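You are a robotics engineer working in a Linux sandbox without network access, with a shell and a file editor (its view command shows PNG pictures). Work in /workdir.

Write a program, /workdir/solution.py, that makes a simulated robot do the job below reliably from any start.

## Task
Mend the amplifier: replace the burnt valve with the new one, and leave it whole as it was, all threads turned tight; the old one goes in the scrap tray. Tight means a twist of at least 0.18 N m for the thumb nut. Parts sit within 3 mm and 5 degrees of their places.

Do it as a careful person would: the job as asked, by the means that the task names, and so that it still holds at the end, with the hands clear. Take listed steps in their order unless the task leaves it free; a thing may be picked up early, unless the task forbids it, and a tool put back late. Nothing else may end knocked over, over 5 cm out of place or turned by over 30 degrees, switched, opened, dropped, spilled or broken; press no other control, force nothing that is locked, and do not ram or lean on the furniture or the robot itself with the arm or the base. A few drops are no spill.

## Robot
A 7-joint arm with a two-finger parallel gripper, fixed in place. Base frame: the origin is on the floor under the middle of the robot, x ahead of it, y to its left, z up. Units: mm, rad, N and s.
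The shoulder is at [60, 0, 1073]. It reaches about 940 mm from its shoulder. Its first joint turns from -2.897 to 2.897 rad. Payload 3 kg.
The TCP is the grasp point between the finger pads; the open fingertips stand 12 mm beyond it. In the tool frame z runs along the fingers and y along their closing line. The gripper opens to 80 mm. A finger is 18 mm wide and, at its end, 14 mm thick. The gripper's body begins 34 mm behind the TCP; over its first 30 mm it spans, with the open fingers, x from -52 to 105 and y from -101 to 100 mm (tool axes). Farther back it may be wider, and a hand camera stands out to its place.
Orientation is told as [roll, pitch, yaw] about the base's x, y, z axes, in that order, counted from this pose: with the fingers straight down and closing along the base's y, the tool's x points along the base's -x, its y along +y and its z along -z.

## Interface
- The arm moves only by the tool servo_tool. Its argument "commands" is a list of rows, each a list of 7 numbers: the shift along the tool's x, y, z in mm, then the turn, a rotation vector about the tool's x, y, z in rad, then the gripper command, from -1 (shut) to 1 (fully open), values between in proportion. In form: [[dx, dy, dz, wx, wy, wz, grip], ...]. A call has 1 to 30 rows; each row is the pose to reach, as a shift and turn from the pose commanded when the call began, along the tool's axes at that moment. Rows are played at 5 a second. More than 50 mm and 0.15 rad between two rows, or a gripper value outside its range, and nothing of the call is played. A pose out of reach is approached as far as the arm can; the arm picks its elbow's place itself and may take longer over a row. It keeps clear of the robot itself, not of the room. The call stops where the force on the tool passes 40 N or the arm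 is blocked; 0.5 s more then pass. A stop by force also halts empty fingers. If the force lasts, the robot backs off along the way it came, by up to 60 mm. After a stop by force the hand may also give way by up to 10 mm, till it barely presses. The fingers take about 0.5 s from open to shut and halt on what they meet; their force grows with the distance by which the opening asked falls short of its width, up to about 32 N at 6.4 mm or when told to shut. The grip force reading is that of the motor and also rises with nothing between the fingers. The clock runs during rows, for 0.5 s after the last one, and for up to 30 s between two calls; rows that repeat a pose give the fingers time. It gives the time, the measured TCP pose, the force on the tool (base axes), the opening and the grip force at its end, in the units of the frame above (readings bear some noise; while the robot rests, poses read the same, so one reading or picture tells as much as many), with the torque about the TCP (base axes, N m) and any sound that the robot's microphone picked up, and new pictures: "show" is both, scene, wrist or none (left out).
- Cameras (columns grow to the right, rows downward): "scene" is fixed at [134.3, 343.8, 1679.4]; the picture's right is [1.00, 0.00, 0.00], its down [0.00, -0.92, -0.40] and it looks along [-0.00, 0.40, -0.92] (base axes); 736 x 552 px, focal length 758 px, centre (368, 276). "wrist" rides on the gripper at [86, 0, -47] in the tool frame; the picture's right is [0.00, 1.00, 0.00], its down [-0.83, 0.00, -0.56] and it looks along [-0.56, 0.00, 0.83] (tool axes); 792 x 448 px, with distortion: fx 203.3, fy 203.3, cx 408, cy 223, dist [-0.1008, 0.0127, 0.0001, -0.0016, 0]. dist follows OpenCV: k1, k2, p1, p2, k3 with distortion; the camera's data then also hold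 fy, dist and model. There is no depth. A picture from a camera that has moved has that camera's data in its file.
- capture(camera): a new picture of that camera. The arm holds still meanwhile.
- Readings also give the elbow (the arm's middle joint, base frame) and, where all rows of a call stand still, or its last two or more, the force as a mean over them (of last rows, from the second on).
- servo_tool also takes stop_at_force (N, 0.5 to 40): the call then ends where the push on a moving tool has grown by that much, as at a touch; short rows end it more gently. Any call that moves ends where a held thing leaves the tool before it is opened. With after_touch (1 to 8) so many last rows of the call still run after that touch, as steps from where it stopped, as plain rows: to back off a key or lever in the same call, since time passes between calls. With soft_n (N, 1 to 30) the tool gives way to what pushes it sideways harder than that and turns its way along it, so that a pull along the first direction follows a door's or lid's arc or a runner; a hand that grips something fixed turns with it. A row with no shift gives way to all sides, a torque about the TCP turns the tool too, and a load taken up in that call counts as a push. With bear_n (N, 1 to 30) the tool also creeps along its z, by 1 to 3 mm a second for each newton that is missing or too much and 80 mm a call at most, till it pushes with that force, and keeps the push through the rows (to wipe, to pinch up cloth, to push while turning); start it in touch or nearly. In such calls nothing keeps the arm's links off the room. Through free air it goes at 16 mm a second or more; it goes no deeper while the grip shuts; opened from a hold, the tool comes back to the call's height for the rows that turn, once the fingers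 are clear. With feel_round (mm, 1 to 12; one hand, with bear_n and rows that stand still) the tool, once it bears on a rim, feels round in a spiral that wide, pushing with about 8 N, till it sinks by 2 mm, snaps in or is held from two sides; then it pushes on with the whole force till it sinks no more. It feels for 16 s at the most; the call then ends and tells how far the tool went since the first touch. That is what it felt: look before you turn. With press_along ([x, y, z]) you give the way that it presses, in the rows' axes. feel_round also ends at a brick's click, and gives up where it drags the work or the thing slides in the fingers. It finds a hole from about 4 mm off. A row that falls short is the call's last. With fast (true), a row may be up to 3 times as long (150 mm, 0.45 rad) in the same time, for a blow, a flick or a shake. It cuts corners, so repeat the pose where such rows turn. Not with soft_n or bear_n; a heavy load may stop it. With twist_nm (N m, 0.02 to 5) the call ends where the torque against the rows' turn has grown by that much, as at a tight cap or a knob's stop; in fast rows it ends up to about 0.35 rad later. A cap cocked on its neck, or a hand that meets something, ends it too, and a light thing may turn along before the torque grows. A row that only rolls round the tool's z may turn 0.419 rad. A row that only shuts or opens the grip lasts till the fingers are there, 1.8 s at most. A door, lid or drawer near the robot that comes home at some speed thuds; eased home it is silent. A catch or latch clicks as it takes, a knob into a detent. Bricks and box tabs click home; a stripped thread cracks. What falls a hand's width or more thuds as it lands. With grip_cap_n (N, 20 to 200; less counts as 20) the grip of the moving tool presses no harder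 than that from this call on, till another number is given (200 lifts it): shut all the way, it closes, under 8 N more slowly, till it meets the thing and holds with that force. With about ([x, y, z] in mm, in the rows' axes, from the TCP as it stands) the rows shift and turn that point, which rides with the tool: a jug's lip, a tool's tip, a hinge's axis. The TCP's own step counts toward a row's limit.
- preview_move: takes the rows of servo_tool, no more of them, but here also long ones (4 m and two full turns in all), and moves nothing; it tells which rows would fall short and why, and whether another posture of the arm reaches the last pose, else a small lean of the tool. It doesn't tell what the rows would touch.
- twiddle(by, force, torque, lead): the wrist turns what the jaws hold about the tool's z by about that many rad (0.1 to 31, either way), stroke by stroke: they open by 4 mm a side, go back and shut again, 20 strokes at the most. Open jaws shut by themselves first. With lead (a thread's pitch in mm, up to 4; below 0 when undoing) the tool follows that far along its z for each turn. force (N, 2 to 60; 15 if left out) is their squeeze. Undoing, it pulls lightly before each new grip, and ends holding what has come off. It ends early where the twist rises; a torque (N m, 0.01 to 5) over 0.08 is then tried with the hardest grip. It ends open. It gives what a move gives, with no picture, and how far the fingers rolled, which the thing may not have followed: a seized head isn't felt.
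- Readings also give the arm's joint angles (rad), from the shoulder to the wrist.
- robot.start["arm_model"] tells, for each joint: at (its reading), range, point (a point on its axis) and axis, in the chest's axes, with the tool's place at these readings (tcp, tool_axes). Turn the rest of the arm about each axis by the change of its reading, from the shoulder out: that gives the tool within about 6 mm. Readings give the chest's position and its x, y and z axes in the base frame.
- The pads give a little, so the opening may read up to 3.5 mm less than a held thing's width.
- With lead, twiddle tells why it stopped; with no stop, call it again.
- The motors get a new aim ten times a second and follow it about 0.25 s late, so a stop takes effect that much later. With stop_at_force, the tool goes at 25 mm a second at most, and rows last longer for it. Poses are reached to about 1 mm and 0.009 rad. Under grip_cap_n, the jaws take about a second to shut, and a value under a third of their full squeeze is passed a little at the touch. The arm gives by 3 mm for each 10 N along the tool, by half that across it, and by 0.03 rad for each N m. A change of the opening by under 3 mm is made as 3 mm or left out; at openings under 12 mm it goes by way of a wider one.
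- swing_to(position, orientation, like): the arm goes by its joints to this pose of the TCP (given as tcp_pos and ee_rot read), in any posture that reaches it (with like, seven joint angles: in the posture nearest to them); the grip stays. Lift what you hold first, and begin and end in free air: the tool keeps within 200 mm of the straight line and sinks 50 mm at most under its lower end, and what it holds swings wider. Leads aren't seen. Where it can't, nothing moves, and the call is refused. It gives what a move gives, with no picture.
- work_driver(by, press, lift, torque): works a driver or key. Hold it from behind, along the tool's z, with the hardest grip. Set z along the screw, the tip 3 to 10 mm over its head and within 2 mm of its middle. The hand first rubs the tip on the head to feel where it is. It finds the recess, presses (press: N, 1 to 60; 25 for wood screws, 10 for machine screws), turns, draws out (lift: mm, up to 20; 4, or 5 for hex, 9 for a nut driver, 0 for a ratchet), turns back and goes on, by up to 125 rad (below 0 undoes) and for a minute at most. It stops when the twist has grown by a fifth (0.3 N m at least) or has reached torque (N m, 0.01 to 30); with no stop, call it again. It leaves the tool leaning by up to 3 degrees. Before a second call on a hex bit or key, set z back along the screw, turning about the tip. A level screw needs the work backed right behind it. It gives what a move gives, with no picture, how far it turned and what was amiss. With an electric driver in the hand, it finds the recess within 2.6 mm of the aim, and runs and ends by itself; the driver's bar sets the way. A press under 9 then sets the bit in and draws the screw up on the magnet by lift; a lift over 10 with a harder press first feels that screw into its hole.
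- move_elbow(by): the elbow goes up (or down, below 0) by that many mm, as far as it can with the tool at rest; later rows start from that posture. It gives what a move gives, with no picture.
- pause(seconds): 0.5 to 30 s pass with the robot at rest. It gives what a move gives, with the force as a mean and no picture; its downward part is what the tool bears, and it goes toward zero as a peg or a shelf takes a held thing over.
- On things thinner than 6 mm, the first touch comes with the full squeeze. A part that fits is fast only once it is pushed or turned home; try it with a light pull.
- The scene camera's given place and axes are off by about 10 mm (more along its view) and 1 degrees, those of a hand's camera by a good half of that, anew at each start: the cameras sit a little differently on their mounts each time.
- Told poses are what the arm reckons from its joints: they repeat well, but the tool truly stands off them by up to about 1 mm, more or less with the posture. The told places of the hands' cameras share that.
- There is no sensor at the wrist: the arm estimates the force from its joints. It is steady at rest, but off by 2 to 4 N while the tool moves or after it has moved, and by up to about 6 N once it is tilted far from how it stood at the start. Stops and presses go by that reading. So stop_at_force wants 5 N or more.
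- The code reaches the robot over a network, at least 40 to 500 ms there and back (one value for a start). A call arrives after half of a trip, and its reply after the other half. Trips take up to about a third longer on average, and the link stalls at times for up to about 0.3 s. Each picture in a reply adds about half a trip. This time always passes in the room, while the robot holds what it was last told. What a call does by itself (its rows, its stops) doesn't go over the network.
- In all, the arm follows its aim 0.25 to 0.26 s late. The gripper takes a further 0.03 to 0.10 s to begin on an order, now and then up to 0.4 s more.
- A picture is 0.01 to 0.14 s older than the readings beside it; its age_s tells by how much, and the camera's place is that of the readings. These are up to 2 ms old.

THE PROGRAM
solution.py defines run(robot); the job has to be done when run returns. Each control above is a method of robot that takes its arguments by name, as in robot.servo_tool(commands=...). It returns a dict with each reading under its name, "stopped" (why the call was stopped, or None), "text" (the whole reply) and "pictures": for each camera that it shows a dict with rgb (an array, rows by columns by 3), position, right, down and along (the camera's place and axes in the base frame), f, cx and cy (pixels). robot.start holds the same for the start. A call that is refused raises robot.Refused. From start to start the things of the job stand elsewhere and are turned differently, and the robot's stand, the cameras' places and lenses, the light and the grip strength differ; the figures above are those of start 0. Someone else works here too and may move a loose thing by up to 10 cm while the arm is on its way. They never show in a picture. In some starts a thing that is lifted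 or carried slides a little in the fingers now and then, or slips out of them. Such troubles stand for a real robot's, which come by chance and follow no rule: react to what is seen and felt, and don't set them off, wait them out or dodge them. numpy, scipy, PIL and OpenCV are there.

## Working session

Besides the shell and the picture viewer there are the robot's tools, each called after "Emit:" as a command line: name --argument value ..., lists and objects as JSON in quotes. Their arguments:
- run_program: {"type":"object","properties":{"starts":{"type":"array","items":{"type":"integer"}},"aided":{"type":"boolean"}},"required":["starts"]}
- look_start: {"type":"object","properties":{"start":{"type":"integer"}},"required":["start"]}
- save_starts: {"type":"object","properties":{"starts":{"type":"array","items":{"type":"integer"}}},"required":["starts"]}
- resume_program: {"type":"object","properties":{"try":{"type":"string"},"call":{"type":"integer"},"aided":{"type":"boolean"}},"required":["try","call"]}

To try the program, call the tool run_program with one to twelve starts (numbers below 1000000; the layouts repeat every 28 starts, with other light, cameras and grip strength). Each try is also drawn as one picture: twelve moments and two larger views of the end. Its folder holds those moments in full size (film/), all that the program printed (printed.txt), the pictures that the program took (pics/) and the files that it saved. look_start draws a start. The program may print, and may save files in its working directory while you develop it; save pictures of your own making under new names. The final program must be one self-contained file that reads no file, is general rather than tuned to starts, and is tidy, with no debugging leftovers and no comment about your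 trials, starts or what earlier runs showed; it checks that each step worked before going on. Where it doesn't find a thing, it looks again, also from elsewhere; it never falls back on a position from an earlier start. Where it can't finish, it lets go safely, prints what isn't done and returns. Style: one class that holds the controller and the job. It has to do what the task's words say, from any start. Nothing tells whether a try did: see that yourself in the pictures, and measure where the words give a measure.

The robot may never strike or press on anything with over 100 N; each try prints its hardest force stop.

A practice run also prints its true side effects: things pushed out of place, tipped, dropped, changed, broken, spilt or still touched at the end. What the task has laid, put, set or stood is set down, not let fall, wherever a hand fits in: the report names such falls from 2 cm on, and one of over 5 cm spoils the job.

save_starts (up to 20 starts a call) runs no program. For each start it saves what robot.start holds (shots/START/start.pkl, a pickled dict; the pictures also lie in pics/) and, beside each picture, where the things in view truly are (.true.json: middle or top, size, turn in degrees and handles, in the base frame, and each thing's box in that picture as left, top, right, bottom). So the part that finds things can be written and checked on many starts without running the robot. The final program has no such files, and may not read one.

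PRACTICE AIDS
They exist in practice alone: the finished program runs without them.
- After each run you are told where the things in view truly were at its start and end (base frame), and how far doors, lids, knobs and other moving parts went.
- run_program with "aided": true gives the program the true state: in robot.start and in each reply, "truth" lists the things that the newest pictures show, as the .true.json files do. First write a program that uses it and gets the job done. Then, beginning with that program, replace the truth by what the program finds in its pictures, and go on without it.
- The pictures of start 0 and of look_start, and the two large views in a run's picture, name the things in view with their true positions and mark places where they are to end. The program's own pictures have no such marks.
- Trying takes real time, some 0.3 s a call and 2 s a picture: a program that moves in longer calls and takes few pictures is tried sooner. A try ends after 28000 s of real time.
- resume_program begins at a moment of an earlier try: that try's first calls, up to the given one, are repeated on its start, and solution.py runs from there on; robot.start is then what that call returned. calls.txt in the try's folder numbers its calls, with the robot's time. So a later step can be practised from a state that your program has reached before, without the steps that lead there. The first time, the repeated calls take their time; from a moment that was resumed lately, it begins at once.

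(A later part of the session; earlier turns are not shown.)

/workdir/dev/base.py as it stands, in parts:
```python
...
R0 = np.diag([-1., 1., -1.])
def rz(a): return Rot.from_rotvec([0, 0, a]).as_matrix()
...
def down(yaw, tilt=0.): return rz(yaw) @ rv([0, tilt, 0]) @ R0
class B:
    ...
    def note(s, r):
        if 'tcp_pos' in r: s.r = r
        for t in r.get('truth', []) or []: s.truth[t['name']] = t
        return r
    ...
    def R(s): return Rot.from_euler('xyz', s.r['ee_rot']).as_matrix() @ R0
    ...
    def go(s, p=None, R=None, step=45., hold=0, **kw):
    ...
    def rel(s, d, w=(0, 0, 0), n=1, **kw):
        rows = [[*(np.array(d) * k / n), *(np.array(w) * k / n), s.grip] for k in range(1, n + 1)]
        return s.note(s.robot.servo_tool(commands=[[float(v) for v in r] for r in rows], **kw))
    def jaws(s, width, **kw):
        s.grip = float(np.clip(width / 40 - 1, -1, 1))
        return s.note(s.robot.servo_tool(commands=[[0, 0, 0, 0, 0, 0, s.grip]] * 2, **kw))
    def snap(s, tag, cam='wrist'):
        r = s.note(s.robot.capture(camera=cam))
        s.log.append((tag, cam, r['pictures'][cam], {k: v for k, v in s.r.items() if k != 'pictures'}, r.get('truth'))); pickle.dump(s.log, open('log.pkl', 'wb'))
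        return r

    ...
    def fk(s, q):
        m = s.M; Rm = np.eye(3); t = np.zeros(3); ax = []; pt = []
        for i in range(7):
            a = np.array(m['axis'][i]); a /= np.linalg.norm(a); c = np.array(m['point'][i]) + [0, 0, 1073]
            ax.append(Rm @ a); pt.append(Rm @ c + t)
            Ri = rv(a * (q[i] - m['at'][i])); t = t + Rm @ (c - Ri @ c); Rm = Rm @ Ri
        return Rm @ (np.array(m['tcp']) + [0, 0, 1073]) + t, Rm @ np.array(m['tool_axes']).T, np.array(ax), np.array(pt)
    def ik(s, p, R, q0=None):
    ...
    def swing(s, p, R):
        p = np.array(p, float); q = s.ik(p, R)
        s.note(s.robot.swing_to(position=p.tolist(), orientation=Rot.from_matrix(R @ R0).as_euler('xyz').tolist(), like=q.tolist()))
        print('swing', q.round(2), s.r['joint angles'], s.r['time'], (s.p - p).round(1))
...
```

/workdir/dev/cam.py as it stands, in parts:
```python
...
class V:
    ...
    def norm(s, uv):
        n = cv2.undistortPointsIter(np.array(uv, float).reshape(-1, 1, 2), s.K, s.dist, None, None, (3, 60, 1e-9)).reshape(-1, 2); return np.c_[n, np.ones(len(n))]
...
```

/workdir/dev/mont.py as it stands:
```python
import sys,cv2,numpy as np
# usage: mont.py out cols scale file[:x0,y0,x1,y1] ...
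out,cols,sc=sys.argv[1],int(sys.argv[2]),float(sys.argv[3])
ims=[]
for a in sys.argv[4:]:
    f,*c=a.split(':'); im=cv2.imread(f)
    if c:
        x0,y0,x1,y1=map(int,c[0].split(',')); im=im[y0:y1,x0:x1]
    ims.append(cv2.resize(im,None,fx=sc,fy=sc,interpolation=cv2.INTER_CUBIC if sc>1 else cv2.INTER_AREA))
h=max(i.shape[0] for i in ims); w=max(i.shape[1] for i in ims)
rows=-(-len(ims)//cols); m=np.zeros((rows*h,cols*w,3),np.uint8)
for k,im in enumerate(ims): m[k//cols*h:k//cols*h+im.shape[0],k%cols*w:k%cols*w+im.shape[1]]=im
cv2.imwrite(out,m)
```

Emit:
resume_program --try "007_start0" --call 26 --aided true

```text
start 0: the program ran to its end; ended at 330 s after 38 calls; force stops 0; side effects: va valve is still touched; picture: runs/010_start0/film.png
truly, at the start (base frame, mm): valve cage middle [40.0, 706.0, 844.0], turned 0.0 degrees; rectifier middle [4.0, 706.0, 828.0], turned 0.0 degrees; new valve middle [122.0, 600.0, 755.0], turned -27.0 degrees; thumb nut middle [40.0, 706.0, 898.0], turned 0.0 degrees; burnt valve middle [76.0, 706.0, 833.0], turned 0.0 degrees; scrap top [295.0, 753.0, 744.0], turned 0.0 degrees; valve holder middle [260.0, 608.0, 749.0], turned 0.0 degrees; machine head middle [527.0, 579.0, 764.0], turned -8.0 degrees
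truly, at the end (base frame, mm): valve cage middle [-75.0, 560.0, 786.0], turned 0.0 degrees; rectifier middle [4.0, 706.0, 828.0], turned 0.0 degrees; new valve middle [76.0, 707.0, 852.0], turned -61.0 degrees; thumb nut middle [9.0, 569.0, 748.0], turned -77.0 degrees; burnt valve middle [295.0, 746.0, 759.0], turned 100.0 degrees; amplifier chassis middle [40.0, 740.0, 821.0], turned 0.0 degrees; scrap tray middle [295.0, 753.0, 755.0], turned 0.0 degrees; leaflet middle [177.0, 962.0, 873.0], turned -2.0 degrees
.9 | grasp_force: 31.9 | joint angles: [1.234, 0.808, 0.112, 1.763, 1.84, 1.154, 0.529]  | stopped: None
##  time: 295.8 | tcp_pos: [76.3, 706.4, 872.0] | ee_rot: [-0.039, 1.429, -0.731] | force: [3.2, -0.8, 1.4] | moment: [0.21, -0.15, -0.05] | grip_width: 26.9 | grasp_force: 31.7 | joint angles: [1.229, 0.764, 0.115, 1.78, 1.82, 1.147, 0.565]  | stopped: None
{'name': 'burnt valve', 'centre': [77.0, 706.0, 853.0], 'size': [32.0, 32.0, 91.0], 'yaw': 0.0, 'tilt': 0, 'foot_top_z': [808.0, 899.0]}
swing [ 1.37  0.86 -0.07  0.94 -0.12  1.3   1.36] [1.381, 0.864, -0.087, 0.934, -0.112, 1.306, 1.358] 301.8 [-0.2  0.   0.6]
##  time: 306.2 | tcp_pos: [275.1, 753.4, 765.7] | ee_rot: [0.002, -0.171, 0.005] | force: [0.6, 0.7, 0.4] | moment: [0.14, -0.11, -0.08] | grip_width: 26.9 | grasp_force: 31.7 | joint angles: [1.365, 1.18, -0.073, 0.998, -0.124, 0.927, 1.405]  | stopped: stopped in row 6: the force on the tool changed by as much as was asked; the commanded pose now lies on the row's line, as far along as the tool got
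{'name': 'burnt valve', 'centre': [294.0, 753.0, 767.0], 'size': [32.0, 32.0, 91.0], 'yaw': 93.0, 'tilt': 92, 'foot_top_z': [743.0, 791.0]}
{'name': 'burnt valve', 'centre': [295.0, 746.0, 759.0], 'size': [32.0, 32.0, 91.0], 'yaw': 100.0, 'tilt': 92, 'foot_top_z': [739.0, 780.0]}
swing [ 1.47  0.11  0.02  2.15 -0.1   0.72  0.47] [1.421, 0.113, 0.072, 2.152, -0.115, 0.719, 0.471] 314.3 [-0.3 -0.4  0.9]
##  time: 318.3 | tcp_pos: [113.7, 583.2, 754.4] | ee_rot: [0.002, -0.175, 1.098] | force: [1.8, 0.5, -0.6] | moment: [0.21, 0.21, 0.07] | grip_width: 44.8 | grasp_force: 0.1 | joint angles: [1.497, 0.644, -0.031, 2.142, -0.223, 0.199, 0.592]  | stopped: None
##  time: 319.9 | tcp_pos: [113.7, 583.1, 754.5] | ee_rot: [0.002, -0.175, 1.098] | force: [1.7, 0.5, -0.6] | mean force: [1.73, 0.5, -0.62] | moment: [0.21, 0.21, 0.07] | grip_width: 27.6 | grasp_force: 31.8 | joint angles: [1.497, 0.644, -0.031, 2.142, -0.223, 0.199, 0.592]  | stopped: None
swing [1.31 0.49 0.03 1.88 1.81 1.14 0.75] [1.253, 0.497, 0.096, 1.874, 1.789, 1.121, 0.742] 326.7 [ 0.   0.2 -0.7]
##  time: 329.5 | tcp_pos: [75.8, 705.9, 870.3] | ee_rot: [0.016, 1.422, -0.688] | force: [2.6, -1.7, 1.8] | moment: [0.23, -0.17, 0.0] | grip_width: 27.3 | grasp_force: 31.7 | joint angles: [1.257, 0.761, 0.087, 1.785, 1.841, 1.15, 0.557]  | stopped: None
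{'name': 'new valve', 'centre': [76.0, 707.0, 852.0], 'size': [32.0, 32.0, 91.0], 'yaw': -61.0, 'tilt': 2, 'foot_top_z': [806.0, 898.0]}
```

```bash
cd /workdir; head -6 runs/010_start0/printed.txt | cut -c1-200; tail -4 runs/010_start0/calls.txt; F=($(ls runs/010_start0/pics/*wrist.png | tail -7)); S=($(ls runs/010_start0/pics/*scene.png)); python3 dev/mont.py v/a.jpg 3 1.3 ${F[0]}:170,20,630,448 ${F[1]}:170,20,630,448 ${S[-1]}:176,120,636,548 ${F[3]}:170,20,630,448 ${F[4]}:170,20,630,448 ${F[6]}:170,20,630,448
```

```text
swing [1.21 0.46 0.02 1.97 1.75 1.22 0.71] [1.145, 0.457, 0.103, 1.969, 1.73, 1.19, 0.702] 281.8 [-0.   0.3 -0.3]
##  time: 288.9 | tcp_pos: [76.5, 705.7, 851.1] | ee_rot: [-0.014, 1.424, -0.708] | force: [5.1, -0.9, 0.3] | moment: [0.38, 0.11, 0.27] | grip_width: 39.9 | grasp_force: 0.0 | joint angles: [1.215, 0
##  time: 290.0 | tcp_pos: [75.9, 705.7, 851.9] | ee_rot: [0.002, 1.435, -0.702] | force: [3.6, -1.7, 0.1] | moment: [0.3, 0.01, 0.0] | grip_width: 39.9 | grasp_force: 0.1 | joint angles: [1.234, 0.80
##  time: 291.5 | tcp_pos: [75.6, 705.7, 851.6] | ee_rot: [0.0, 1.435, -0.702] | force: [3.0, -1.1, 1.2] | mean force: [3.22, -1.09, 1.25] | moment: [0.27, 0.01, 0.02] | grip_width: 26.9 | grasp_force
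##  time: 295.8 | tcp_pos: [76.3, 706.4, 872.0] | ee_rot: [-0.039, 1.429, -0.731] | force: [3.2, -0.8, 1.4] | moment: [0.21, -0.15, -0.05] | grip_width: 26.9 | grasp_force: 31.7 | joint angles: [1.229
{'name': 'burnt valve', 'centre': [77.0, 706.0, 853.0], 'size': [32.0, 32.0, 91.0], 'yaw': 0.0, 'tilt': 0, 'foot_top_z': [808.0, 899.0]}
61 326.7 s swing_to
62 328.2 s servo_tool
63 329.5 s servo_tool
64 329.9 s capture
```

View /workdir/v/a.jpg

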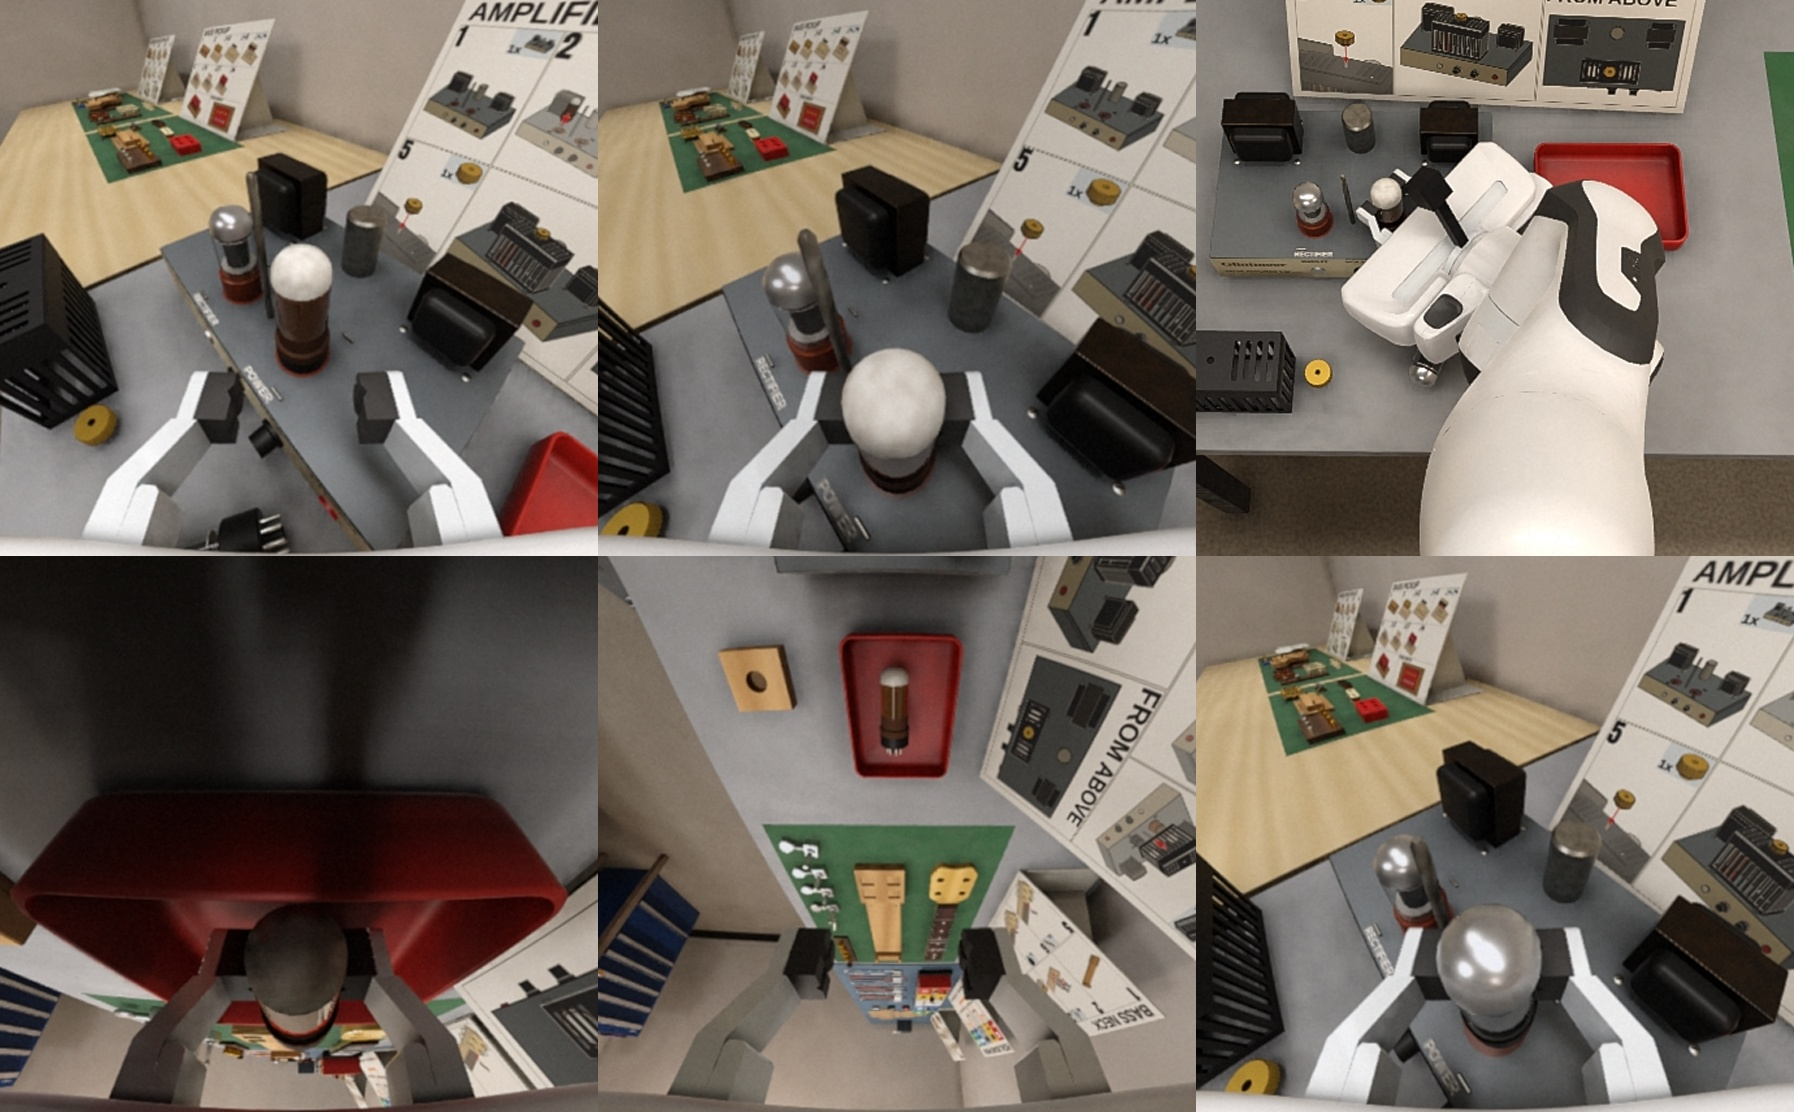

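```bash
cd /workdir; cat > dev/e7.py <<'EOF'
def short(b, tag, name='new valve'):
    r = b.r; t = b.truth.get(name, {}); print(tag, r['tcp_pos'], 'F', r['force'], 'M', r['moment'], 'w', r['grip_width'], t.get('centre'), t.get('tilt'), t.get('yaw'), r['stopped'], [l for l in r['text'].split('\n') if 'sound' in l or 'felt' in l or 'feel' in l or 'hear' in l])
def run(robot):
    b = B(robot); b.grip = -1
    dn = b.R.T @ np.array([0, 0, -1.])
    b.rel(dn * 6, n=2); short(b, 'x')
    for k in range(12):
        b.rel(dn * 1.5, n=1, show='wrist' if k % 2 else 'none'); short(b, k)
        if b.r['force'][2] > 26: break
EOF
cat dev/base.py dev/e7.py > solution.py
```

```text
(no output)
```

Emit:
resume_program --try "010_start0" --call 63 --aided true

```text
start 0: the program ran to its end; ended at 346 s after 13 calls; force stops 0; side effects: va valve is still touched; picture: runs/011_start0/film.png
truly, at the start (base frame, mm): valve cage middle [40.0, 706.0, 844.0], turned 0.0 degrees; rectifier middle [4.0, 706.0, 828.0], turned 0.0 degrees; new valve middle [122.0, 600.0, 755.0], turned -27.0 degrees; thumb nut middle [40.0, 706.0, 898.0], turned 0.0 degrees; burnt valve middle [76.0, 706.0, 833.0], turned 0.0 degrees; scrap top [295.0, 753.0, 744.0], turned 0.0 degrees; valve holder middle [260.0, 608.0, 749.0], turned 0.0 degrees; machine head middle [527.0, 579.0, 764.0], turned -8.0 degrees
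truly, at the end (base frame, mm): valve cage middle [-75.0, 560.0, 786.0], turned 0.0 degrees; rectifier middle [4.0, 706.0, 828.0], turned 0.0 degrees; new valve middle [76.0, 706.0, 837.0], turned -61.0 degrees; thumb nut middle [9.0, 569.0, 748.0], turned -77.0 degrees; burnt valve middle [295.0, 746.0, 759.0], turned 100.0 degrees; amplifier chassis middle [40.0, 740.0, 821.0], turned 0.0 degrees; scrap tray middle [295.0, 753.0, 755.0], turned 0.0 degrees; leaflet middle [177.0, 962.0, 873.0], turned -2.0 degrees
x [75.5, 706.2, 863.7] F [2.9, -1.4, 2.0] M [0.24, -0.19, 0.04] w 27.3 [76.0, 707.0, 846.0] 2 -61.0 None []
0 [75.6, 706.2, 862.7] F [2.4, -0.2, 1.9] M [0.1, -0.17, 0.12] w 27.3 [76.0, 707.0, 845.0] 2 -61.0 None []
1 [75.4, 706.0, 860.9] F [1.6, -1.0, 1.4] M [0.07, -0.16, 0.04] w 27.3 [76.0, 707.0, 843.0] 2 -61.0 None []
2 [75.3, 705.7, 860.6] F [1.8, -2.8, 3.6] M [-0.05, -0.12, 0.05] w 27.3 [76.0, 706.0, 842.0] 2 -61.0 None []
3 [75.1, 705.3, 859.6] F [-0.7, -4.3, 5.5] M [0.2, -0.09, -0.14] w 26.9 [76.0, 705.0, 842.0] 1 -61.0 None []
4 [75.2, 705.7, 858.9] F [-0.4, -6.5, 8.5] M [0.04, -0.04, -0.09] w 26.9 [76.0, 706.0, 841.0] 1 -61.0 None []
5 [75.1, 705.9, 857.7] F [-0.5, -6.7, 8.8] M [-0.07, -0.04, 0.05] w 26.9 [76.0, 706.0, 840.0] 1 -61.0 None []
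6 [75.0, 705.6, 856.3] F [-0.9, -4.6, 8.0] M [0.01, 0.02, 0.01] w 26.9 [76.0, 706.0, 838.0] 1 -61.0 None []
7 [75.1, 705.5, 856.0] F [-0.7, -4.9, 9.5] M [0.04, 0.01, 0.02] w 26.9 [76.0, 706.0, 838.0] 1 -61.0 None []
8 [75.1, 705.9, 855.6] F [-1.1, -6.2, 11.0] M [0.13, 0.12, -0.09] w 26.9 [76.0, 706.0, 838.0] 1 -61.0 None []
9 [75.1, 706.0, 855.4] F [-1.3, -6.8, 12.9] M [0.08, 0.09, -0.05] w 26.9 [76.0, 706.0, 837.0] 1 -61.0 None []
10 [75.2, 705.8, 854.7] F [-1.3, -7.9, 16.4] M [0.01, 0.09, -0.07] w 26.9 [76.0, 706.0, 837.0] 1 -61.0 None []
11 [75.3, 706.0, 854.5] F [-1.3, -8.2, 17.3] M [-0.02, 0.1, -0.07] w 26.9 [76.0, 706.0, 837.0] 0 -61.0 None []
```

```bash
cd /workdir; cat >> dev/base.py <<'EOF'
def short(b, tag, name='new valve'):
    r = b.r; t = b.truth.get(name, {}); print(tag, r['tcp_pos'], 'F', r['force'], 'M', r['moment'], 'w', r['grip_width'], t.get('centre'), t.get('tilt'), t.get('yaw'), r['stopped'], [l for l in r['text'].split('\n') if l.split(':')[0] not in ('time', 'tcp_pos', 'ee_rot', 'force', 'moment', 'grip_width', 'grasp_force', 'joint angles', 'elbow', 'chest position', 'chest axes', 'mean force', 'stopped') and 'joints allow' not in l])
EOF
cat > dev/e7.py <<'EOF'
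def run(robot):
    b = B(robot); b.grip = -1
    dn = b.R.T @ np.array([0, 0, -1.])
    for k in range(10):
        b.rel(dn * 1.5, n=1, show='wrist' if k % 2 else 'none'); short(b, k)
        if b.r['force'][2] > 29: break
    b.jaws(40, show='wrist'); short(b, 'open'); b.rel([0, 0, -50], n=2); b.go(b.p + [0, 0, 150]); R = down(np.pi/2); b.swing([76, 706, 1000], R); b.jaws(0)
    b.go([76, 706, 900], R); b.go([76, 706, 880], R, step=3, stop_at_force=6, show='wrist'); short(b, 'touch')
    for k in range(10):
        b.rel([0, 0, 1.5], n=1, show='wrist' if k % 2 else 'none'); short(b, k)
        if b.r['force'][2] > 29: break
    b.go([76, 706, 930], R); b.jaws(80); b.snap('seated')
EOF
cat dev/base.py dev/e7.py > solution.py
```

```text
(no output)
```

Emit:
resume_program --try "011_start0" --call 76 --aided true

```text
start 0: the program ran to its end; ended at 383 s after 26 calls; force stops 0; side effects: none; picture: runs/012_start0/film.png
truly, at the start (base frame, mm): valve cage middle [40.0, 706.0, 844.0], turned 0.0 degrees; rectifier middle [4.0, 706.0, 828.0], turned 0.0 degrees; new valve middle [122.0, 600.0, 755.0], turned -27.0 degrees; thumb nut middle [40.0, 706.0, 898.0], turned 0.0 degrees; burnt valve middle [76.0, 706.0, 833.0], turned 0.0 degrees; scrap top [295.0, 753.0, 744.0], turned 0.0 degrees; valve holder middle [260.0, 608.0, 749.0], turned 0.0 degrees; machine head middle [527.0, 579.0, 764.0], turned -8.0 degrees
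truly, at the end (base frame, mm): valve cage middle [-75.0, 560.0, 786.0], turned 0.0 degrees; rectifier middle [4.0, 706.0, 828.0], turned 0.0 degrees; new valve middle [76.0, 706.0, 833.0], turned -60.0 degrees; thumb nut middle [9.0, 569.0, 748.0], turned -77.0 degrees; burnt valve middle [295.0, 746.0, 759.0], turned 100.0 degrees; scrap top [295.0, 753.0, 744.0], turned 0.0 degrees; amplifier chassis middle [40.0, 740.0, 821.0], turned 0.0 degrees; valve holder middle [260.0, 608.0, 749.0], turned 0.0 degrees; scrap tray middle [295.0, 753.0, 755.0], turned 0.0 degrees; leaflet middle [177.0, 962.0, 873.0], turned -2.0 degrees
0 [75.6, 706.4, 850.3] F [-1.9, -5.6, 14.8] M [0.17, 0.15, -0.17] w 26.9 [76.0, 706.0, 833.0] 0 -61.0 None ['heard: snap']
1 [75.7, 706.4, 850.3] F [-2.1, -7.4, 17.5] M [0.1, 0.19, -0.17] w 26.9 [76.0, 706.0, 833.0] 0 -61.0 None []
2 [75.7, 706.4, 850.3] F [-0.9, -8.8, 21.9] M [0.04, 0.16, -0.15] w 26.9 [76.0, 706.0, 833.0] 0 -61.0 None []
3 [75.8, 706.4, 850.2] F [-2.1, -9.7, 24.1] M [-0.01, 0.18, -0.16] w 26.9 [76.0, 706.0, 833.0] 0 -61.0 None []
4 [75.8, 706.4, 850.2] F [-0.9, -11.1, 28.3] M [-0.06, 0.17, -0.14] w 26.9 [76.0, 706.0, 833.0] 0 -61.0 None []
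5 [75.8, 706.5, 850.2] F [-0.9, -12.0, 30.6] M [-0.06, 0.16, -0.17] w 26.9 [76.0, 706.0, 833.0] 0 -61.0 None []
open [76.1, 706.4, 850.2] F [0.4, -1.3, 1.7] M [0.3, -0.06, -0.11] w 39.9 [76.0, 706.0, 833.0] 0 -61.0 None []
swing [ 1.53  0.55  0.02  1.46 -0.01  1.12 -0.02] [1.518, 0.552, 0.038, 1.468, -0.024, 1.121, -0.009] 361.8 [ 0.  -0.1  0.1]
touch [75.8, 706.2, 890.1] F [0.1, 0.6, 3.5] M [0.15, 0.07, 0.15] w 0.0 [76.0, 706.0, 833.0] 1 -61.0 stopped in row 6: the force on the tool changed by as much as was asked; the commanded pose now lies on the row's line, as far along as the tool got ["stopped in row 6: the force on the tool changed by as much as was asked; the commanded pose now lies on the row's line, as far along as the tool got"]
0 [75.9, 706.3, 890.1] F [0.3, -0.2, 6.3] M [0.12, 0.07, 0.15] w 0.0 [76.0, 706.0, 833.0] 1 -61.0 None []
1 [75.9, 706.3, 890.1] F [0.2, -0.8, 8.1] M [0.09, 0.07, 0.16] w 0.0 [76.0, 706.0, 833.0] 1 -61.0 None []
2 [75.9, 706.6, 890.1] F [0.3, -2.0, 11.6] M [0.07, 0.08, 0.16] w 0.0 [76.0, 706.0, 833.0] 1 -61.0 None []
3 [76.0, 706.8, 890.3] F [0.3, -2.4, 13.3] M [0.03, 0.06, 0.14] w 0.0 [76.0, 707.0, 833.0] 1 -61.0 None []
4 [76.0, 706.7, 890.3] F [0.2, -1.9, 15.7] M [0.05, 0.07, 0.16] w 0.0 [76.0, 707.0, 833.0] 1 -61.0 None []
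5 [76.0, 706.7, 890.3] F [0.2, -2.5, 17.4] M [0.03, 0.07, 0.16] w 0.0 [76.0, 707.0, 833.0] 1 -61.0 None []
6 [76.0, 706.8, 890.3] F [0.2, -3.6, 20.8] M [-0.01, 0.06, 0.17] w 0.0 [76.0, 707.0, 833.0] 1 -61.0 None []
7 [76.0, 707.0, 890.3] F [0.2, -4.4, 22.7] M [-0.03, 0.06, 0.15] w 0.0 [76.0, 707.0, 833.0] 1 -61.0 None []
8 [76.0, 707.4, 890.3] F [0.3, -5.1, 26.1] M [-0.06, 0.07, 0.17] w 0.0 [76.0, 707.0, 833.0] 1 -61.0 None []
9 [75.9, 707.8, 890.3] F [-0.1, -5.6, 27.7] M [-0.12, 0.09, 0.12] w 0.0 [76.0, 707.0, 833.0] 2 -61.0 None []
```

```bash
cd /workdir; cat > dev/e8.py <<'EOF'
def run(robot):
    b = B(robot); b.grip = -1
    R = b.R; p0 = np.array([75.6, 705.5, 868.])
    for off in ([0, 0], [1, 0], [-1, 0], [0, 1], [0, -1], [2, 0], [-2, 0], [0, 2], [0, -2], [3, 0], [0, -3]):
        p = p0 + [*off, 0]
        b.go(p, R, hold=1); q = b.p
        b.go(p - [0, 0, 14], R, step=1.5, stop_at_force=7, show='wrist'); t = b.truth['new valve']
        print(off, (q - p0).round(1), (b.p - p0).round(1), b.r['force'], t['centre'], t['tilt'])
        b.go(b.p + [0, 0, 10], step=3)
    for off in ([3, 0], [0, -3], [-2.5, 2.5]):
        p = p0 + [*off, -3]
        b.go(p, R, hold=1); dn = b.R.T @ np.array([0, 0, -1.])
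        b.rel([0, 0, 0], n=3, bear_n=9, feel_round=5, press_along=dn.tolist(), show='wrist'); short(b, off)
        b.go(b.p + [0, 0, 10], step=3)
EOF
cat dev/base.py dev/e8.py > solution.py
```

```text
(no output)
```

Emit:
resume_program --try "010_start0" --call 63 --aided true

```text
start 0: the program ran to its end; ended at 460 s after 42 calls; force stops 0; side effects: va valve is still touched; picture: runs/013_start0/film.png
truly, at the start (base frame, mm): valve cage middle [40.0, 706.0, 844.0], turned 0.0 degrees; rectifier middle [4.0, 706.0, 828.0], turned 0.0 degrees; new valve middle [122.0, 600.0, 755.0], turned -27.0 degrees; thumb nut middle [40.0, 706.0, 898.0], turned 0.0 degrees; burnt valve middle [76.0, 706.0, 833.0], turned 0.0 degrees; scrap top [295.0, 753.0, 744.0], turned 0.0 degrees; valve holder middle [260.0, 608.0, 749.0], turned 0.0 degrees; machine head middle [527.0, 579.0, 764.0], turned -8.0 degrees
truly, at the end (base frame, mm): valve cage middle [-75.0, 560.0, 786.0], turned 0.0 degrees; rectifier middle [4.0, 706.0, 828.0], turned 0.0 degrees; new valve middle [76.0, 704.0, 850.0], turned -49.0 degrees; thumb nut middle [9.0, 569.0, 748.0], turned -77.0 degrees; burnt valve middle [295.0, 746.0, 759.0], turned 100.0 degrees; amplifier chassis middle [40.0, 740.0, 821.0], turned 0.0 degrees; scrap tray middle [295.0, 753.0, 755.0], turned 0.0 degrees; leaflet middle [177.0, 962.0, 873.0], turned -2.0 degrees
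[0, 0] [ 0.  -0.2 -0.5] [-0.5 -0.1 -7.4] [0.3, -3.3, 2.2] [76.0, 705.0, 843.0] 1
[1, 0] [0.4 0.  0.3] [ 0.3 -0.7 -7.7] [3.6, -2.6, 3.2] [76.0, 705.0, 842.0] 1
[-1, 0] [-0.9  0.3 -0.8] [-0.8  0.3 -9. ] [2.8, -3.1, 3.5] [76.0, 706.0, 841.0] 1
[0, 1] [-0.1  1.6  0.2] [-0.4  0.6 -9.3] [2.3, -3.5, 4.4] [76.0, 706.0, 841.0] 1
[0, -1] [-0.4 -0.8  0.2] [ 0.2 -0.1 -9.3] [3.4, 0.8, 3.2] [76.0, 705.0, 841.0] 1
[2, 0] [ 1.9 -0.2 -0.1] [ 1.5  0.  -9.4] [1.7, -1.6, 4.6] [77.0, 705.0, 841.0] 1
[-2, 0] [-3.   0.  -0.3] [-1.8  0.  -6.8] [3.2, -2.1, 2.2] [74.0, 706.0, 843.0] 1
[0, 2] [-0.1  1.  -1.1] [ 0.4  1.9 -7. ] [2.1, -2.9, 1.6] [76.0, 707.0, 843.0] 1
[0, -2] [ 0.2 -1.4 -0.4] [ 0.7 -1.  -8.8] [2.4, 1.4, 1.7] [77.0, 705.0, 842.0] 1
[3, 0] [ 3.4  0.2 -0.1] [ 1.4  0.  -8.6] [0.8, -3.5, 2.9] [77.0, 706.0, 842.0] 1
[0, -3] [ 0.2 -2.7  0.4] [ 0.1 -2.9 -6.7] [2.8, 0.2, 2.5] [76.0, 703.0, 844.0] 1
[3, 0] [73.0, 711.0, 853.9] F [0.2, -13.1, 8.0] M [-0.26, 0.18, 0.03] w 26.9 [74.0, 710.0, 837.0] 5 -53.0 None ['the tool went since the first touch: [-4.4, 5.7, -5.6]']
[0, -3] [81.3, 704.0, 854.3] F [3.2, 0.0, -0.5] M [0.42, 0.05, -0.1] w 26.9 [80.0, 705.0, 838.0] 5 -49.0 stopped in row 3: it sank and bears again, or is held from two sides; the commanded pose is now the measured one ['the tool went since the first touch: [5.9, 1.2, -5.6]', 'stopped in row 3: it sank and bears again, or is held from two sides; the commanded pose is now the measured one']
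[-2.5, 2.5] [78.1, 704.3, 857.2] F [3.8, -0.8, 6.3] M [0.17, -0.22, -0.02] w 26.9 [78.0, 705.0, 841.0] 2 -49.0 None ['the tool went since the first touch: [4.7, -4.4, -2.6]']
```

```bash
cd /workdir; tail -2 runs/012_start0/calls.txt; cat > dev/e9.py <<'EOF'
def run(robot):
    b = B(robot); b.grip = 1; R = down(0)
    b.go([76, 706, 1000]); b.swing([-75, 560, 1000], R); b.go([-75, 560, 880], R); b.snap('cage'); b.go([-75, 560, 818], R, hold=1); b.go([-75, 560, 818], R, hold=1); b.jaws(0); b.go([-75, 560, 1010], R); b.snap('cage held'); print(b.p, b.truth['valve cage'])
    p0 = np.array([40, 706, 895.])
    b.go([40, 706, 1010], R); b.go(p0, R, step=4, stop_at_force=8); short(b, 'pre', 'valve cage')
    for off in ([0, 0], [1, 0], [0, 1], [-1.5, 0], [0, -1.5], [2, 0], [0, 2], [-3, 0], [0, -3], [0, 0]):
        p = p0 + [*off, 0]
        b.go(p, R, hold=1); q = b.p
        b.go(p - [0, 0, 24], R, step=2, stop_at_force=9, show='wrist'); t = b.truth['valve cage']
        print(off, (q - p0).round(1), (b.p - p0).round(1), b.r['force'], t['centre'], t['tilt'], t['yaw'])
        if off == [0, 0] and b.r['time'] > 440: break
        b.go([*b.p[:2], 895], step=4)
    b.jaws(80); b.go([40, 706, 960], R); b.snap('cage on'); print(b.truth['valve cage'])
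    R = down(np.pi / 2); b.go([9, 569, 960], R); b.jaws(36); b.go([9, 569, 800], R); b.go([9, 569, 755], R, hold=1); b.go([9, 569, 755], R, hold=1); b.jaws(0); b.go([9, 569, 960], R); b.snap('nut held'); print(b.p, b.truth['thumb nut'])
    b.go([40, 706, 960], R); b.go([40, 706, 925], R)
EOF
cat dev/base.py dev/e9.py > solution.py
```

```text
101 382.4 s servo_tool
102 382.8 s capture
```

Emit:
resume_program --try "012_start0" --call 102 --aided true

```text
start 0: the program ran to its end; ended at 491 s after 53 calls; force stops 0; side effects: va nut is still touched; picture: runs/014_start0/film.png
truly, at the start (base frame, mm): valve cage middle [40.0, 706.0, 844.0], turned 0.0 degrees; rectifier middle [4.0, 706.0, 828.0], turned 0.0 degrees; new valve middle [122.0, 600.0, 755.0], turned -27.0 degrees; thumb nut middle [40.0, 706.0, 898.0], turned 0.0 degrees; burnt valve middle [76.0, 706.0, 833.0], turned 0.0 degrees; scrap top [295.0, 753.0, 744.0], turned 0.0 degrees; valve holder middle [260.0, 608.0, 749.0], turned 0.0 degrees; machine head middle [527.0, 579.0, 764.0], turned -8.0 degrees
truly, at the end (base frame, mm): valve cage middle [40.0, 707.0, 844.0], turned 0.0 degrees; rectifier middle [4.0, 706.0, 828.0], turned 0.0 degrees; new valve middle [76.0, 706.0, 833.0], turned -60.0 degrees; thumb nut middle [41.0, 706.0, 919.0], turned -77.0 degrees; burnt valve middle [295.0, 746.0, 759.0], turned 100.0 degrees; scrap top [295.0, 753.0, 744.0], turned 0.0 degrees; amplifier chassis middle [40.0, 740.0, 821.0], turned 0.0 degrees; valve holder middle [260.0, 608.0, 749.0], turned 0.0 degrees; leaflet middle [177.0, 962.0, 873.0], turned -2.0 degrees; scrap tray middle [295.0, 753.0, 755.0], turned 0.0 degrees
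swing [ 1.85  0.16 -0.04  2.06  0.01  0.93  1.8 ] [1.796, 0.157, 0.012, 2.059, -0.002, 0.923, 1.806] 388.0 [ 0.  -0.4 -0.3]
[ -75.1  561.5 1010.1] {'name': 'valve cage', 'centre': [-75.0, 561.0, 978.0], 'size': [120.0, 54.0, 92.0], 'yaw': -1.0, 'tilt': 0, 'foot_top_z': [932.0, 1024.0]}
pre [39.5, 705.9, 895.1] F [-1.5, -0.4, 1.5] M [0.26, 0.0, 0.18] w 53.9 [40.0, 706.0, 863.0] 0 0.0 None []
[0, 0] [ 0.4 -0.1 -0.6] [  0.    0.5 -19.2] [0.2, -1.8, 0.8] [40.0, 707.0, 844.0] 0 0.0
[1, 0] [0.9 0.5 0.3] [  1.    0.3 -19.2] [1.8, 0.1, 0.9] [41.0, 706.0, 844.0] 0 0.0
[0, 1] [ 0.   1.8 -0.3] [  0.4   0.7 -16.5] [-0.2, -0.8, 2.0] [40.0, 707.0, 847.0] 0 0.0
[-1.5, 0] [-1.4 -0.3  0. ] [ -0.8  -0.6 -16.5] [0.4, 0.0, 1.2] [40.0, 705.0, 847.0] 0 0.0
[0, -1.5] [-0.5 -1.2 -0.3] [ -0.1  -0.6 -16.4] [0.1, 0.6, 2.3] [40.0, 705.0, 847.0] 0 0.0
[2, 0] [2.3 0.2 0.1] [  1.    0.  -19.2] [-2.4, -0.7, 2.3] [41.0, 706.0, 844.0] 0 0.0
[0, 2] [-0.8  1.6 -0.1] [-0.4  1.2 -6. ] [0.9, -1.1, -0.6] [40.0, 707.0, 857.0] 0 0.0
[-3, 0] [-2.8 -0.4 -0.5] [ -0.8  -0.5 -19.4] [1.7, 0.3, 2.0] [39.0, 706.0, 844.0] 0 0.0
[0, -3] [ 0.2 -2.7  1. ] [  0.2  -1.  -13.5] [0.6, 5.9, 0.6] [41.0, 705.0, 850.0] 0 -1.0
[0, 0] [ 0.4 -0.4  1.2] [ -0.6   0.6 -19.2] [-0.7, -0.5, 1.7] [40.0, 707.0, 844.0] 0 0.0
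{'name': 'valve cage', 'centre': [40.0, 707.0, 844.0], 'size': [120.0, 54.0, 92.0], 'yaw': 0.0, 'tilt': 0, 'foot_top_z': [798.0, 890.0]}
[  9.1 568.8 960.8] {'name': 'thumb nut', 'centre': [9.0, 569.0, 954.0], 'size': [25.0, 25.0, 16.0], 'yaw': -78.0, 'tilt': 0, 'foot_top_z': [946.0, 962.0]}
```

```bash
cd /workdir; tail -1 runs/014_start0/calls.txt; cat > dev/e10.py <<'EOF'
def run(robot):
    b = B(robot); b.grip = -1; R = down(np.pi / 2)
    p0 = np.array([40, 706, 921.])
    for off in ([0, 0], [1, 0], [0, 1], [-1.5, 0], [0, -1.5], [2, 0], [0, 2], [-3, 0], [0, -3], [0, 0]):
        p = p0 + [*off, 0]
        b.go(p, R, hold=1); q = b.p
        b.go(p - [0, 0, 16], R, step=2, stop_at_force=6, show='wrist'); t = b.truth['thumb nut']
        print(off, (q - p0).round(1), (b.p - p0).round(1), b.r['force'], t['centre'], t['tilt'], t['yaw'], b.r['text'].split('\n')[-1][:30])
        if off == [0, 0] and b.r['time'] > 510: break
        b.go([*b.p[:2], 921], step=4)
    for k in range(5):
        b.note(robot.twiddle(by=12.5, force=15, lead=0.8, torque=0.25)); b.snap('t'); short(b, k, 'thumb nut'); print(b.r['time'], b.r['ee_rot'], b.r['joint angles'])
        if b.r['stopped']: break
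EOF
cat dev/base.py dev/e10.py > solution.py
```

```text
155 491.1 s servo_tool
```

Emit:
resume_program --try "014_start0" --call 155 --aided true

```text
start 0: the program ran to its end; ended at 708 s after 37 calls; force stops 0; side effects: none; picture: runs/015_start0/film.png
truly, at the start (base frame, mm): valve cage middle [40.0, 706.0, 844.0], turned 0.0 degrees; rectifier middle [4.0, 706.0, 828.0], turned 0.0 degrees; new valve middle [122.0, 600.0, 755.0], turned -27.0 degrees; thumb nut middle [40.0, 706.0, 898.0], turned 0.0 degrees; burnt valve middle [76.0, 706.0, 833.0], turned 0.0 degrees; scrap top [295.0, 753.0, 744.0], turned 0.0 degrees; valve holder middle [260.0, 608.0, 749.0], turned 0.0 degrees; machine head middle [527.0, 579.0, 764.0], turned -8.0 degrees
truly, at the end (base frame, mm): valve cage middle [40.0, 706.0, 844.0], turned 0.0 degrees; rectifier middle [4.0, 706.0, 828.0], turned 0.0 degrees; new valve middle [76.0, 706.0, 833.0], turned -60.0 degrees; thumb nut middle [40.0, 706.0, 898.0], turned -108.0 degrees; burnt valve middle [295.0, 746.0, 759.0], turned 100.0 degrees; scrap top [295.0, 753.0, 744.0], turned 0.0 degrees; amplifier chassis middle [40.0, 740.0, 821.0], turned 0.0 degrees; valve holder middle [260.0, 608.0, 749.0], turned 0.0 degrees; leaflet middle [177.0, 962.0, 873.0], turned -2.0 degrees; scrap tray middle [295.0, 753.0, 755.0], turned 0.0 degrees
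[0, 0] [-0.7  0.4 -0.5] [  0.2  -0.5 -11.1] [0.1, 0.7, 2.0] [40.0, 706.0, 903.0] 0 -78.0 stopped in row 7: the force on
[1, 0] [ 0.9 -0.2 -0.4] [  0.3  -0.7 -10.9] [1.9, 0.2, 1.6] [40.0, 706.0, 903.0] 0 -78.0 stopped in row 7: the force on
[0, 1] [-0.9  1.4 -0.4] [ 0.1  1.3 -3.4] [0.6, -2.2, -0.5] [40.0, 707.0, 910.0] 0 -77.0 stopped in row 5: the force on
[-1.5, 0] [-0.9  0.3  0.6] [ 0.  -0.3 -5.7] [2.2, -2.0, -0.3] [40.0, 706.0, 908.0] 0 -78.0 stopped in row 6: the force on
[0, -1.5] [-0.1 -1.6 -0.1] [  0.2  -0.5 -10.8] [1.4, -0.2, 3.6] [40.0, 706.0, 903.0] 0 -78.0 stopped in row 7: the force on
[2, 0] [ 2.  -0.1 -0.1] [  0.4  -0.7 -10.4] [-0.9, 1.4, 1.3] [40.0, 706.0, 903.0] 0 -78.0 stopped in row 7: the force on
[0, 2] [-0.3  2.  -0.5] [-0.4  3.  -2.2] [0.8, -1.6, 1.6] [40.0, 709.0, 911.0] 0 -78.0 stopped in row 4: the force on
[-3, 0] [-2.4  0.   0.2] [-2.8  0.  -2.2] [2.6, 0.8, 0.3] [37.0, 707.0, 911.0] 0 -78.0 stopped in row 5: the force on
[0, -3] [-0.5 -2.8  0.2] [ 0.1 -2.5 -2.9] [1.7, 2.1, 2.9] [40.0, 704.0, 910.0] 0 -78.0 stopped in row 5: the force on
[0, 0] [ 0.3 -0.5 -0.3] [  0.   -0.5 -10.5] [0.3, 0.1, 1.2] [40.0, 706.0, 903.0] 0 -78.0 stopped in row 7: the force on
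0 [40.1, 705.9, 908.6] F [-0.7, 0.5, 2.0] M [0.1, -0.18, 0.03] w 39.5 [40.0, 706.0, 901.0] 0 -74.0 None ['fingers rolled: 12.497', 'strokes: 6']
588.0 [0.0, 0.0, 1.639] [1.272, 0.702, 0.41, 1.529, -0.316, 0.977, 0.136]
1 [40.4, 706.1, 905.9] F [0.4, 1.5, 1.8] M [-0.02, -0.13, 0.15] w 40.6 [40.0, 706.0, 900.0] 0 -71.0 None ['fingers rolled: 12.497', 'strokes: 6']
639.1 [-0.008, -0.011, 1.698] [1.239, 0.71, 0.452, 1.541, -0.365, 0.962, 0.105]
2 [40.0, 705.4, 903.5] F [2.5, 1.7, 1.6] M [-0.06, 0.12, 0.3] w 39.5 [40.0, 706.0, 898.0] 0 -69.0 None ['fingers rolled: 12.497', 'strokes: 6']
689.6 [-0.021, -0.014, 1.763] [1.222, 0.716, 0.475, 1.548, -0.398, 0.955, 0.061]
3 [40.4, 706.2, 903.1] F [0.9, 0.4, -0.1] M [0.18, -0.07, 0.07] w 40.2 [40.0, 706.0, 898.0] 0 -108.0 the twist at the wrist rose to the torque asked for ['fingers rolled: 1.344', 'strokes: 2']
706.9 [-0.003, -0.021, 1.164] [1.297, 0.695, 0.375, 1.55, -0.309, 0.937, 0.611]
```

```bash
cd /workdir; tail -1 runs/015_start0/calls.txt; cat > dev/e11.py <<'EOF'
def run(robot):
    b = B(robot); b.grip = 0; R = down(1.3)
    b.go([40, 706, 903.5], R, hold=1); b.go([40, 706, 903.5], R, hold=1)
    def s(tag): print(tag, 'yaw', round(np.degrees(b.r['ee_rot'][2]), 1), 'Mz', b.r['moment'][2], 'F', b.r['force'], 'nut', b.truth['thumb nut']['yaw'], 'cage', b.truth['valve cage']['yaw'], b.r['stopped'], [l for l in b.r['text'].split('\n') if 'heard' in l])
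    for k in range(3): b.rel([0, 0, 0], [0, 0, .03]); s('free+')
    for k in range(3): b.rel([0, 0, 0], [0, 0, -.03]); s('free-')
    b.jaws(0); s('shut')
    for k in range(4): b.rel([0, 0, 0], [0, 0, -.03], show='wrist'); s('undo')
    for k in range(16):
        b.rel([0, 0, 0], [0, 0, .04], show='wrist'); s('do')
    b.jaws(40)
EOF
cat dev/base.py dev/e11.py > solution.py
```

```text
192 707.3 s capture
```

Emit:
resume_program --try "015_start0" --call 192 --aided true

```text
start 0: the program ran to its end; ended at 747 s after 30 calls; force stops 0; side effects: none; picture: runs/016_start0/film.png
truly, at the start (base frame, mm): valve cage middle [40.0, 706.0, 844.0], turned 0.0 degrees; rectifier middle [4.0, 706.0, 828.0], turned 0.0 degrees; new valve middle [122.0, 600.0, 755.0], turned -27.0 degrees; thumb nut middle [40.0, 706.0, 898.0], turned 0.0 degrees; burnt valve middle [76.0, 706.0, 833.0], turned 0.0 degrees; scrap top [295.0, 753.0, 744.0], turned 0.0 degrees; valve holder middle [260.0, 608.0, 749.0], turned 0.0 degrees; machine head middle [527.0, 579.0, 764.0], turned -8.0 degrees
truly, at the end (base frame, mm): valve cage middle [40.0, 706.0, 844.0], turned 0.0 degrees; rectifier middle [4.0, 706.0, 828.0], turned 0.0 degrees; new valve middle [76.0, 706.0, 833.0], turned -60.0 degrees; thumb nut middle [40.0, 706.0, 898.0], turned -120.0 degrees; burnt valve middle [295.0, 746.0, 759.0], turned 100.0 degrees; scrap top [295.0, 753.0, 744.0], turned 0.0 degrees; amplifier chassis middle [40.0, 740.0, 821.0], turned 0.0 degrees; valve holder middle [260.0, 608.0, 749.0], turned 0.0 degrees; leaflet middle [177.0, 962.0, 873.0], turned -2.0 degrees; scrap tray middle [295.0, 753.0, 755.0], turned 0.0 degrees
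free+ yaw 72.5 Mz -0.02 F [0.0, 0.7, 1.6] nut -108.0 cage 0.0 None []
free+ yaw 71.1 Mz 0.06 F [0.4, 1.7, 0.9] nut -108.0 cage 0.0 None []
free+ yaw 69.3 Mz 0.0 F [0.5, 1.5, -0.3] nut -108.0 cage 0.0 None []
free- yaw 70.9 Mz -0.12 F [1.2, 0.7, 0.6] nut -108.0 cage 0.0 None []
free- yaw 72.6 Mz -0.11 F [1.8, -0.6, 0.4] nut -108.0 cage 0.0 None []
free- yaw 74.1 Mz -0.02 F [0.7, 0.3, 1.2] nut -108.0 cage 0.0 None []
shut yaw 74.0 Mz 0.06 F [1.2, -1.4, 2.2] nut -108.0 cage 0.0 None []
undo yaw 75.7 Mz -0.07 F [4.2, 0.8, 0.7] nut -106.0 cage 0.0 None []
undo yaw 77.3 Mz -0.24 F [6.1, -1.5, 0.7] nut -105.0 cage 0.0 None []
undo yaw 79.1 Mz -0.13 F [8.1, 0.7, 0.4] nut -103.0 cage 0.0 None []
undo yaw 80.9 Mz -0.14 F [7.8, 1.0, 0.5] nut -101.0 cage 0.0 None []
do yaw 79.3 Mz 0.1 F [6.2, -0.8, 1.0] nut -102.0 cage 0.0 None []
do yaw 77.1 Mz 0.26 F [4.4, 1.3, -0.2] nut -103.0 cage 0.0 None []
do yaw 75.0 Mz 0.41 F [4.9, 1.2, 0.3] nut -105.0 cage 0.0 None []
do yaw 72.7 Mz 0.17 F [5.0, 0.1, 0.3] nut -107.0 cage 0.0 None []
do yaw 70.4 Mz 0.26 F [4.1, 0.2, 0.8] nut -109.0 cage 0.0 None []
do yaw 68.0 Mz 0.22 F [5.4, 1.1, 0.2] nut -111.0 cage 0.0 None []
do yaw 65.8 Mz 0.38 F [5.0, 1.9, 0.0] nut -113.0 cage 0.0 None []
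do yaw 63.7 Mz 0.28 F [5.3, 1.7, 1.3] nut -115.0 cage 0.0 None []
do yaw 61.5 Mz 0.24 F [4.3, 1.3, 0.6] nut -116.0 cage 0.0 None []
do yaw 58.9 Mz 0.4 F [4.8, 1.3, 1.2] nut -118.0 cage 0.0 None []
do yaw 56.6 Mz 0.51 F [5.1, -0.5, 2.4] nut -118.0 cage 0.0 None []
do yaw 54.2 Mz 0.29 F [6.5, 0.7, 1.1] nut -119.0 cage 0.0 None []
do yaw 52.0 Mz 0.4 F [2.1, 0.3, 0.3] nut -119.0 cage 0.0 None []
do yaw 49.5 Mz 0.24 F [3.5, -0.4, 0.4] nut -119.0 cage 0.0 None []
do yaw 47.4 Mz 0.27 F [3.8, -4.0, 1.7] nut -120.0 cage 0.0 None []
do yaw 44.9 Mz 0.15 F [2.8, -1.4, -1.0] nut -120.0 cage 0.0 None []
```

```bash
cd /workdir
cat > dev/c1.py <<'EOF'
def run(robot):
    b = B(robot)
    c = b.truth['valve cage']; yaw = np.radians(c['yaw']); o = np.array([*c['centre'][:2], 0]); A = rz(yaw)
    b.log.append(('start', 'scene', robot.start['pictures']['scene'], {}, robot.start['truth']))
    def view(tag, cam, y, tilt=0, world=False):
        R = down(np.radians(y) + (0 if world else yaw), np.radians(tilt)); p = (np.array(cam) if world else o + A @ np.array(cam, float)) - R @ np.array([86, 0, -47.])
        q = b.ik(p, R); e = np.linalg.norm(b.fk(q)[0] - p)
        if e > 2: print('skip', tag, e); return
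        if b.p[2] < 980: b.go([*b.p[:2], 1000])
        try:
            b.note(robot.swing_to(position=[*p[:2].tolist(), float(max(p[2], 990))], orientation=Rot.from_matrix(R @ R0).as_euler('xyz').tolist(), like=q.tolist()))
        except robot.Refused as x: print(tag, x); return
        if p[2] < 990: b.go(p, R)
        b.snap(tag)
    view('amp1', [0, -130, 1080], 90)
    view('amp2', [-90, -100, 1040], 45)
    view('amp3', [0, -230, 1030], 90, -20)
    view('amp4', [130, -30, 1040], 170)
    view('amp5', [90, 40, 1060], 215)
    view('bench1', [20, -130, 1040], 90)
    view('bench2', [290, -130, 1040], 90)
    v = np.array(b.truth['new valve']['centre']); d = A @ np.array([0, -30, 0.])
    view('valve', [*(v + d)[:2], 965], np.degrees(yaw) + 90, 0, True)
    b.snap('end', 'scene')
EOF
cat dev/base.py dev/c1.py > solution.py
```

```text
(no output)
```

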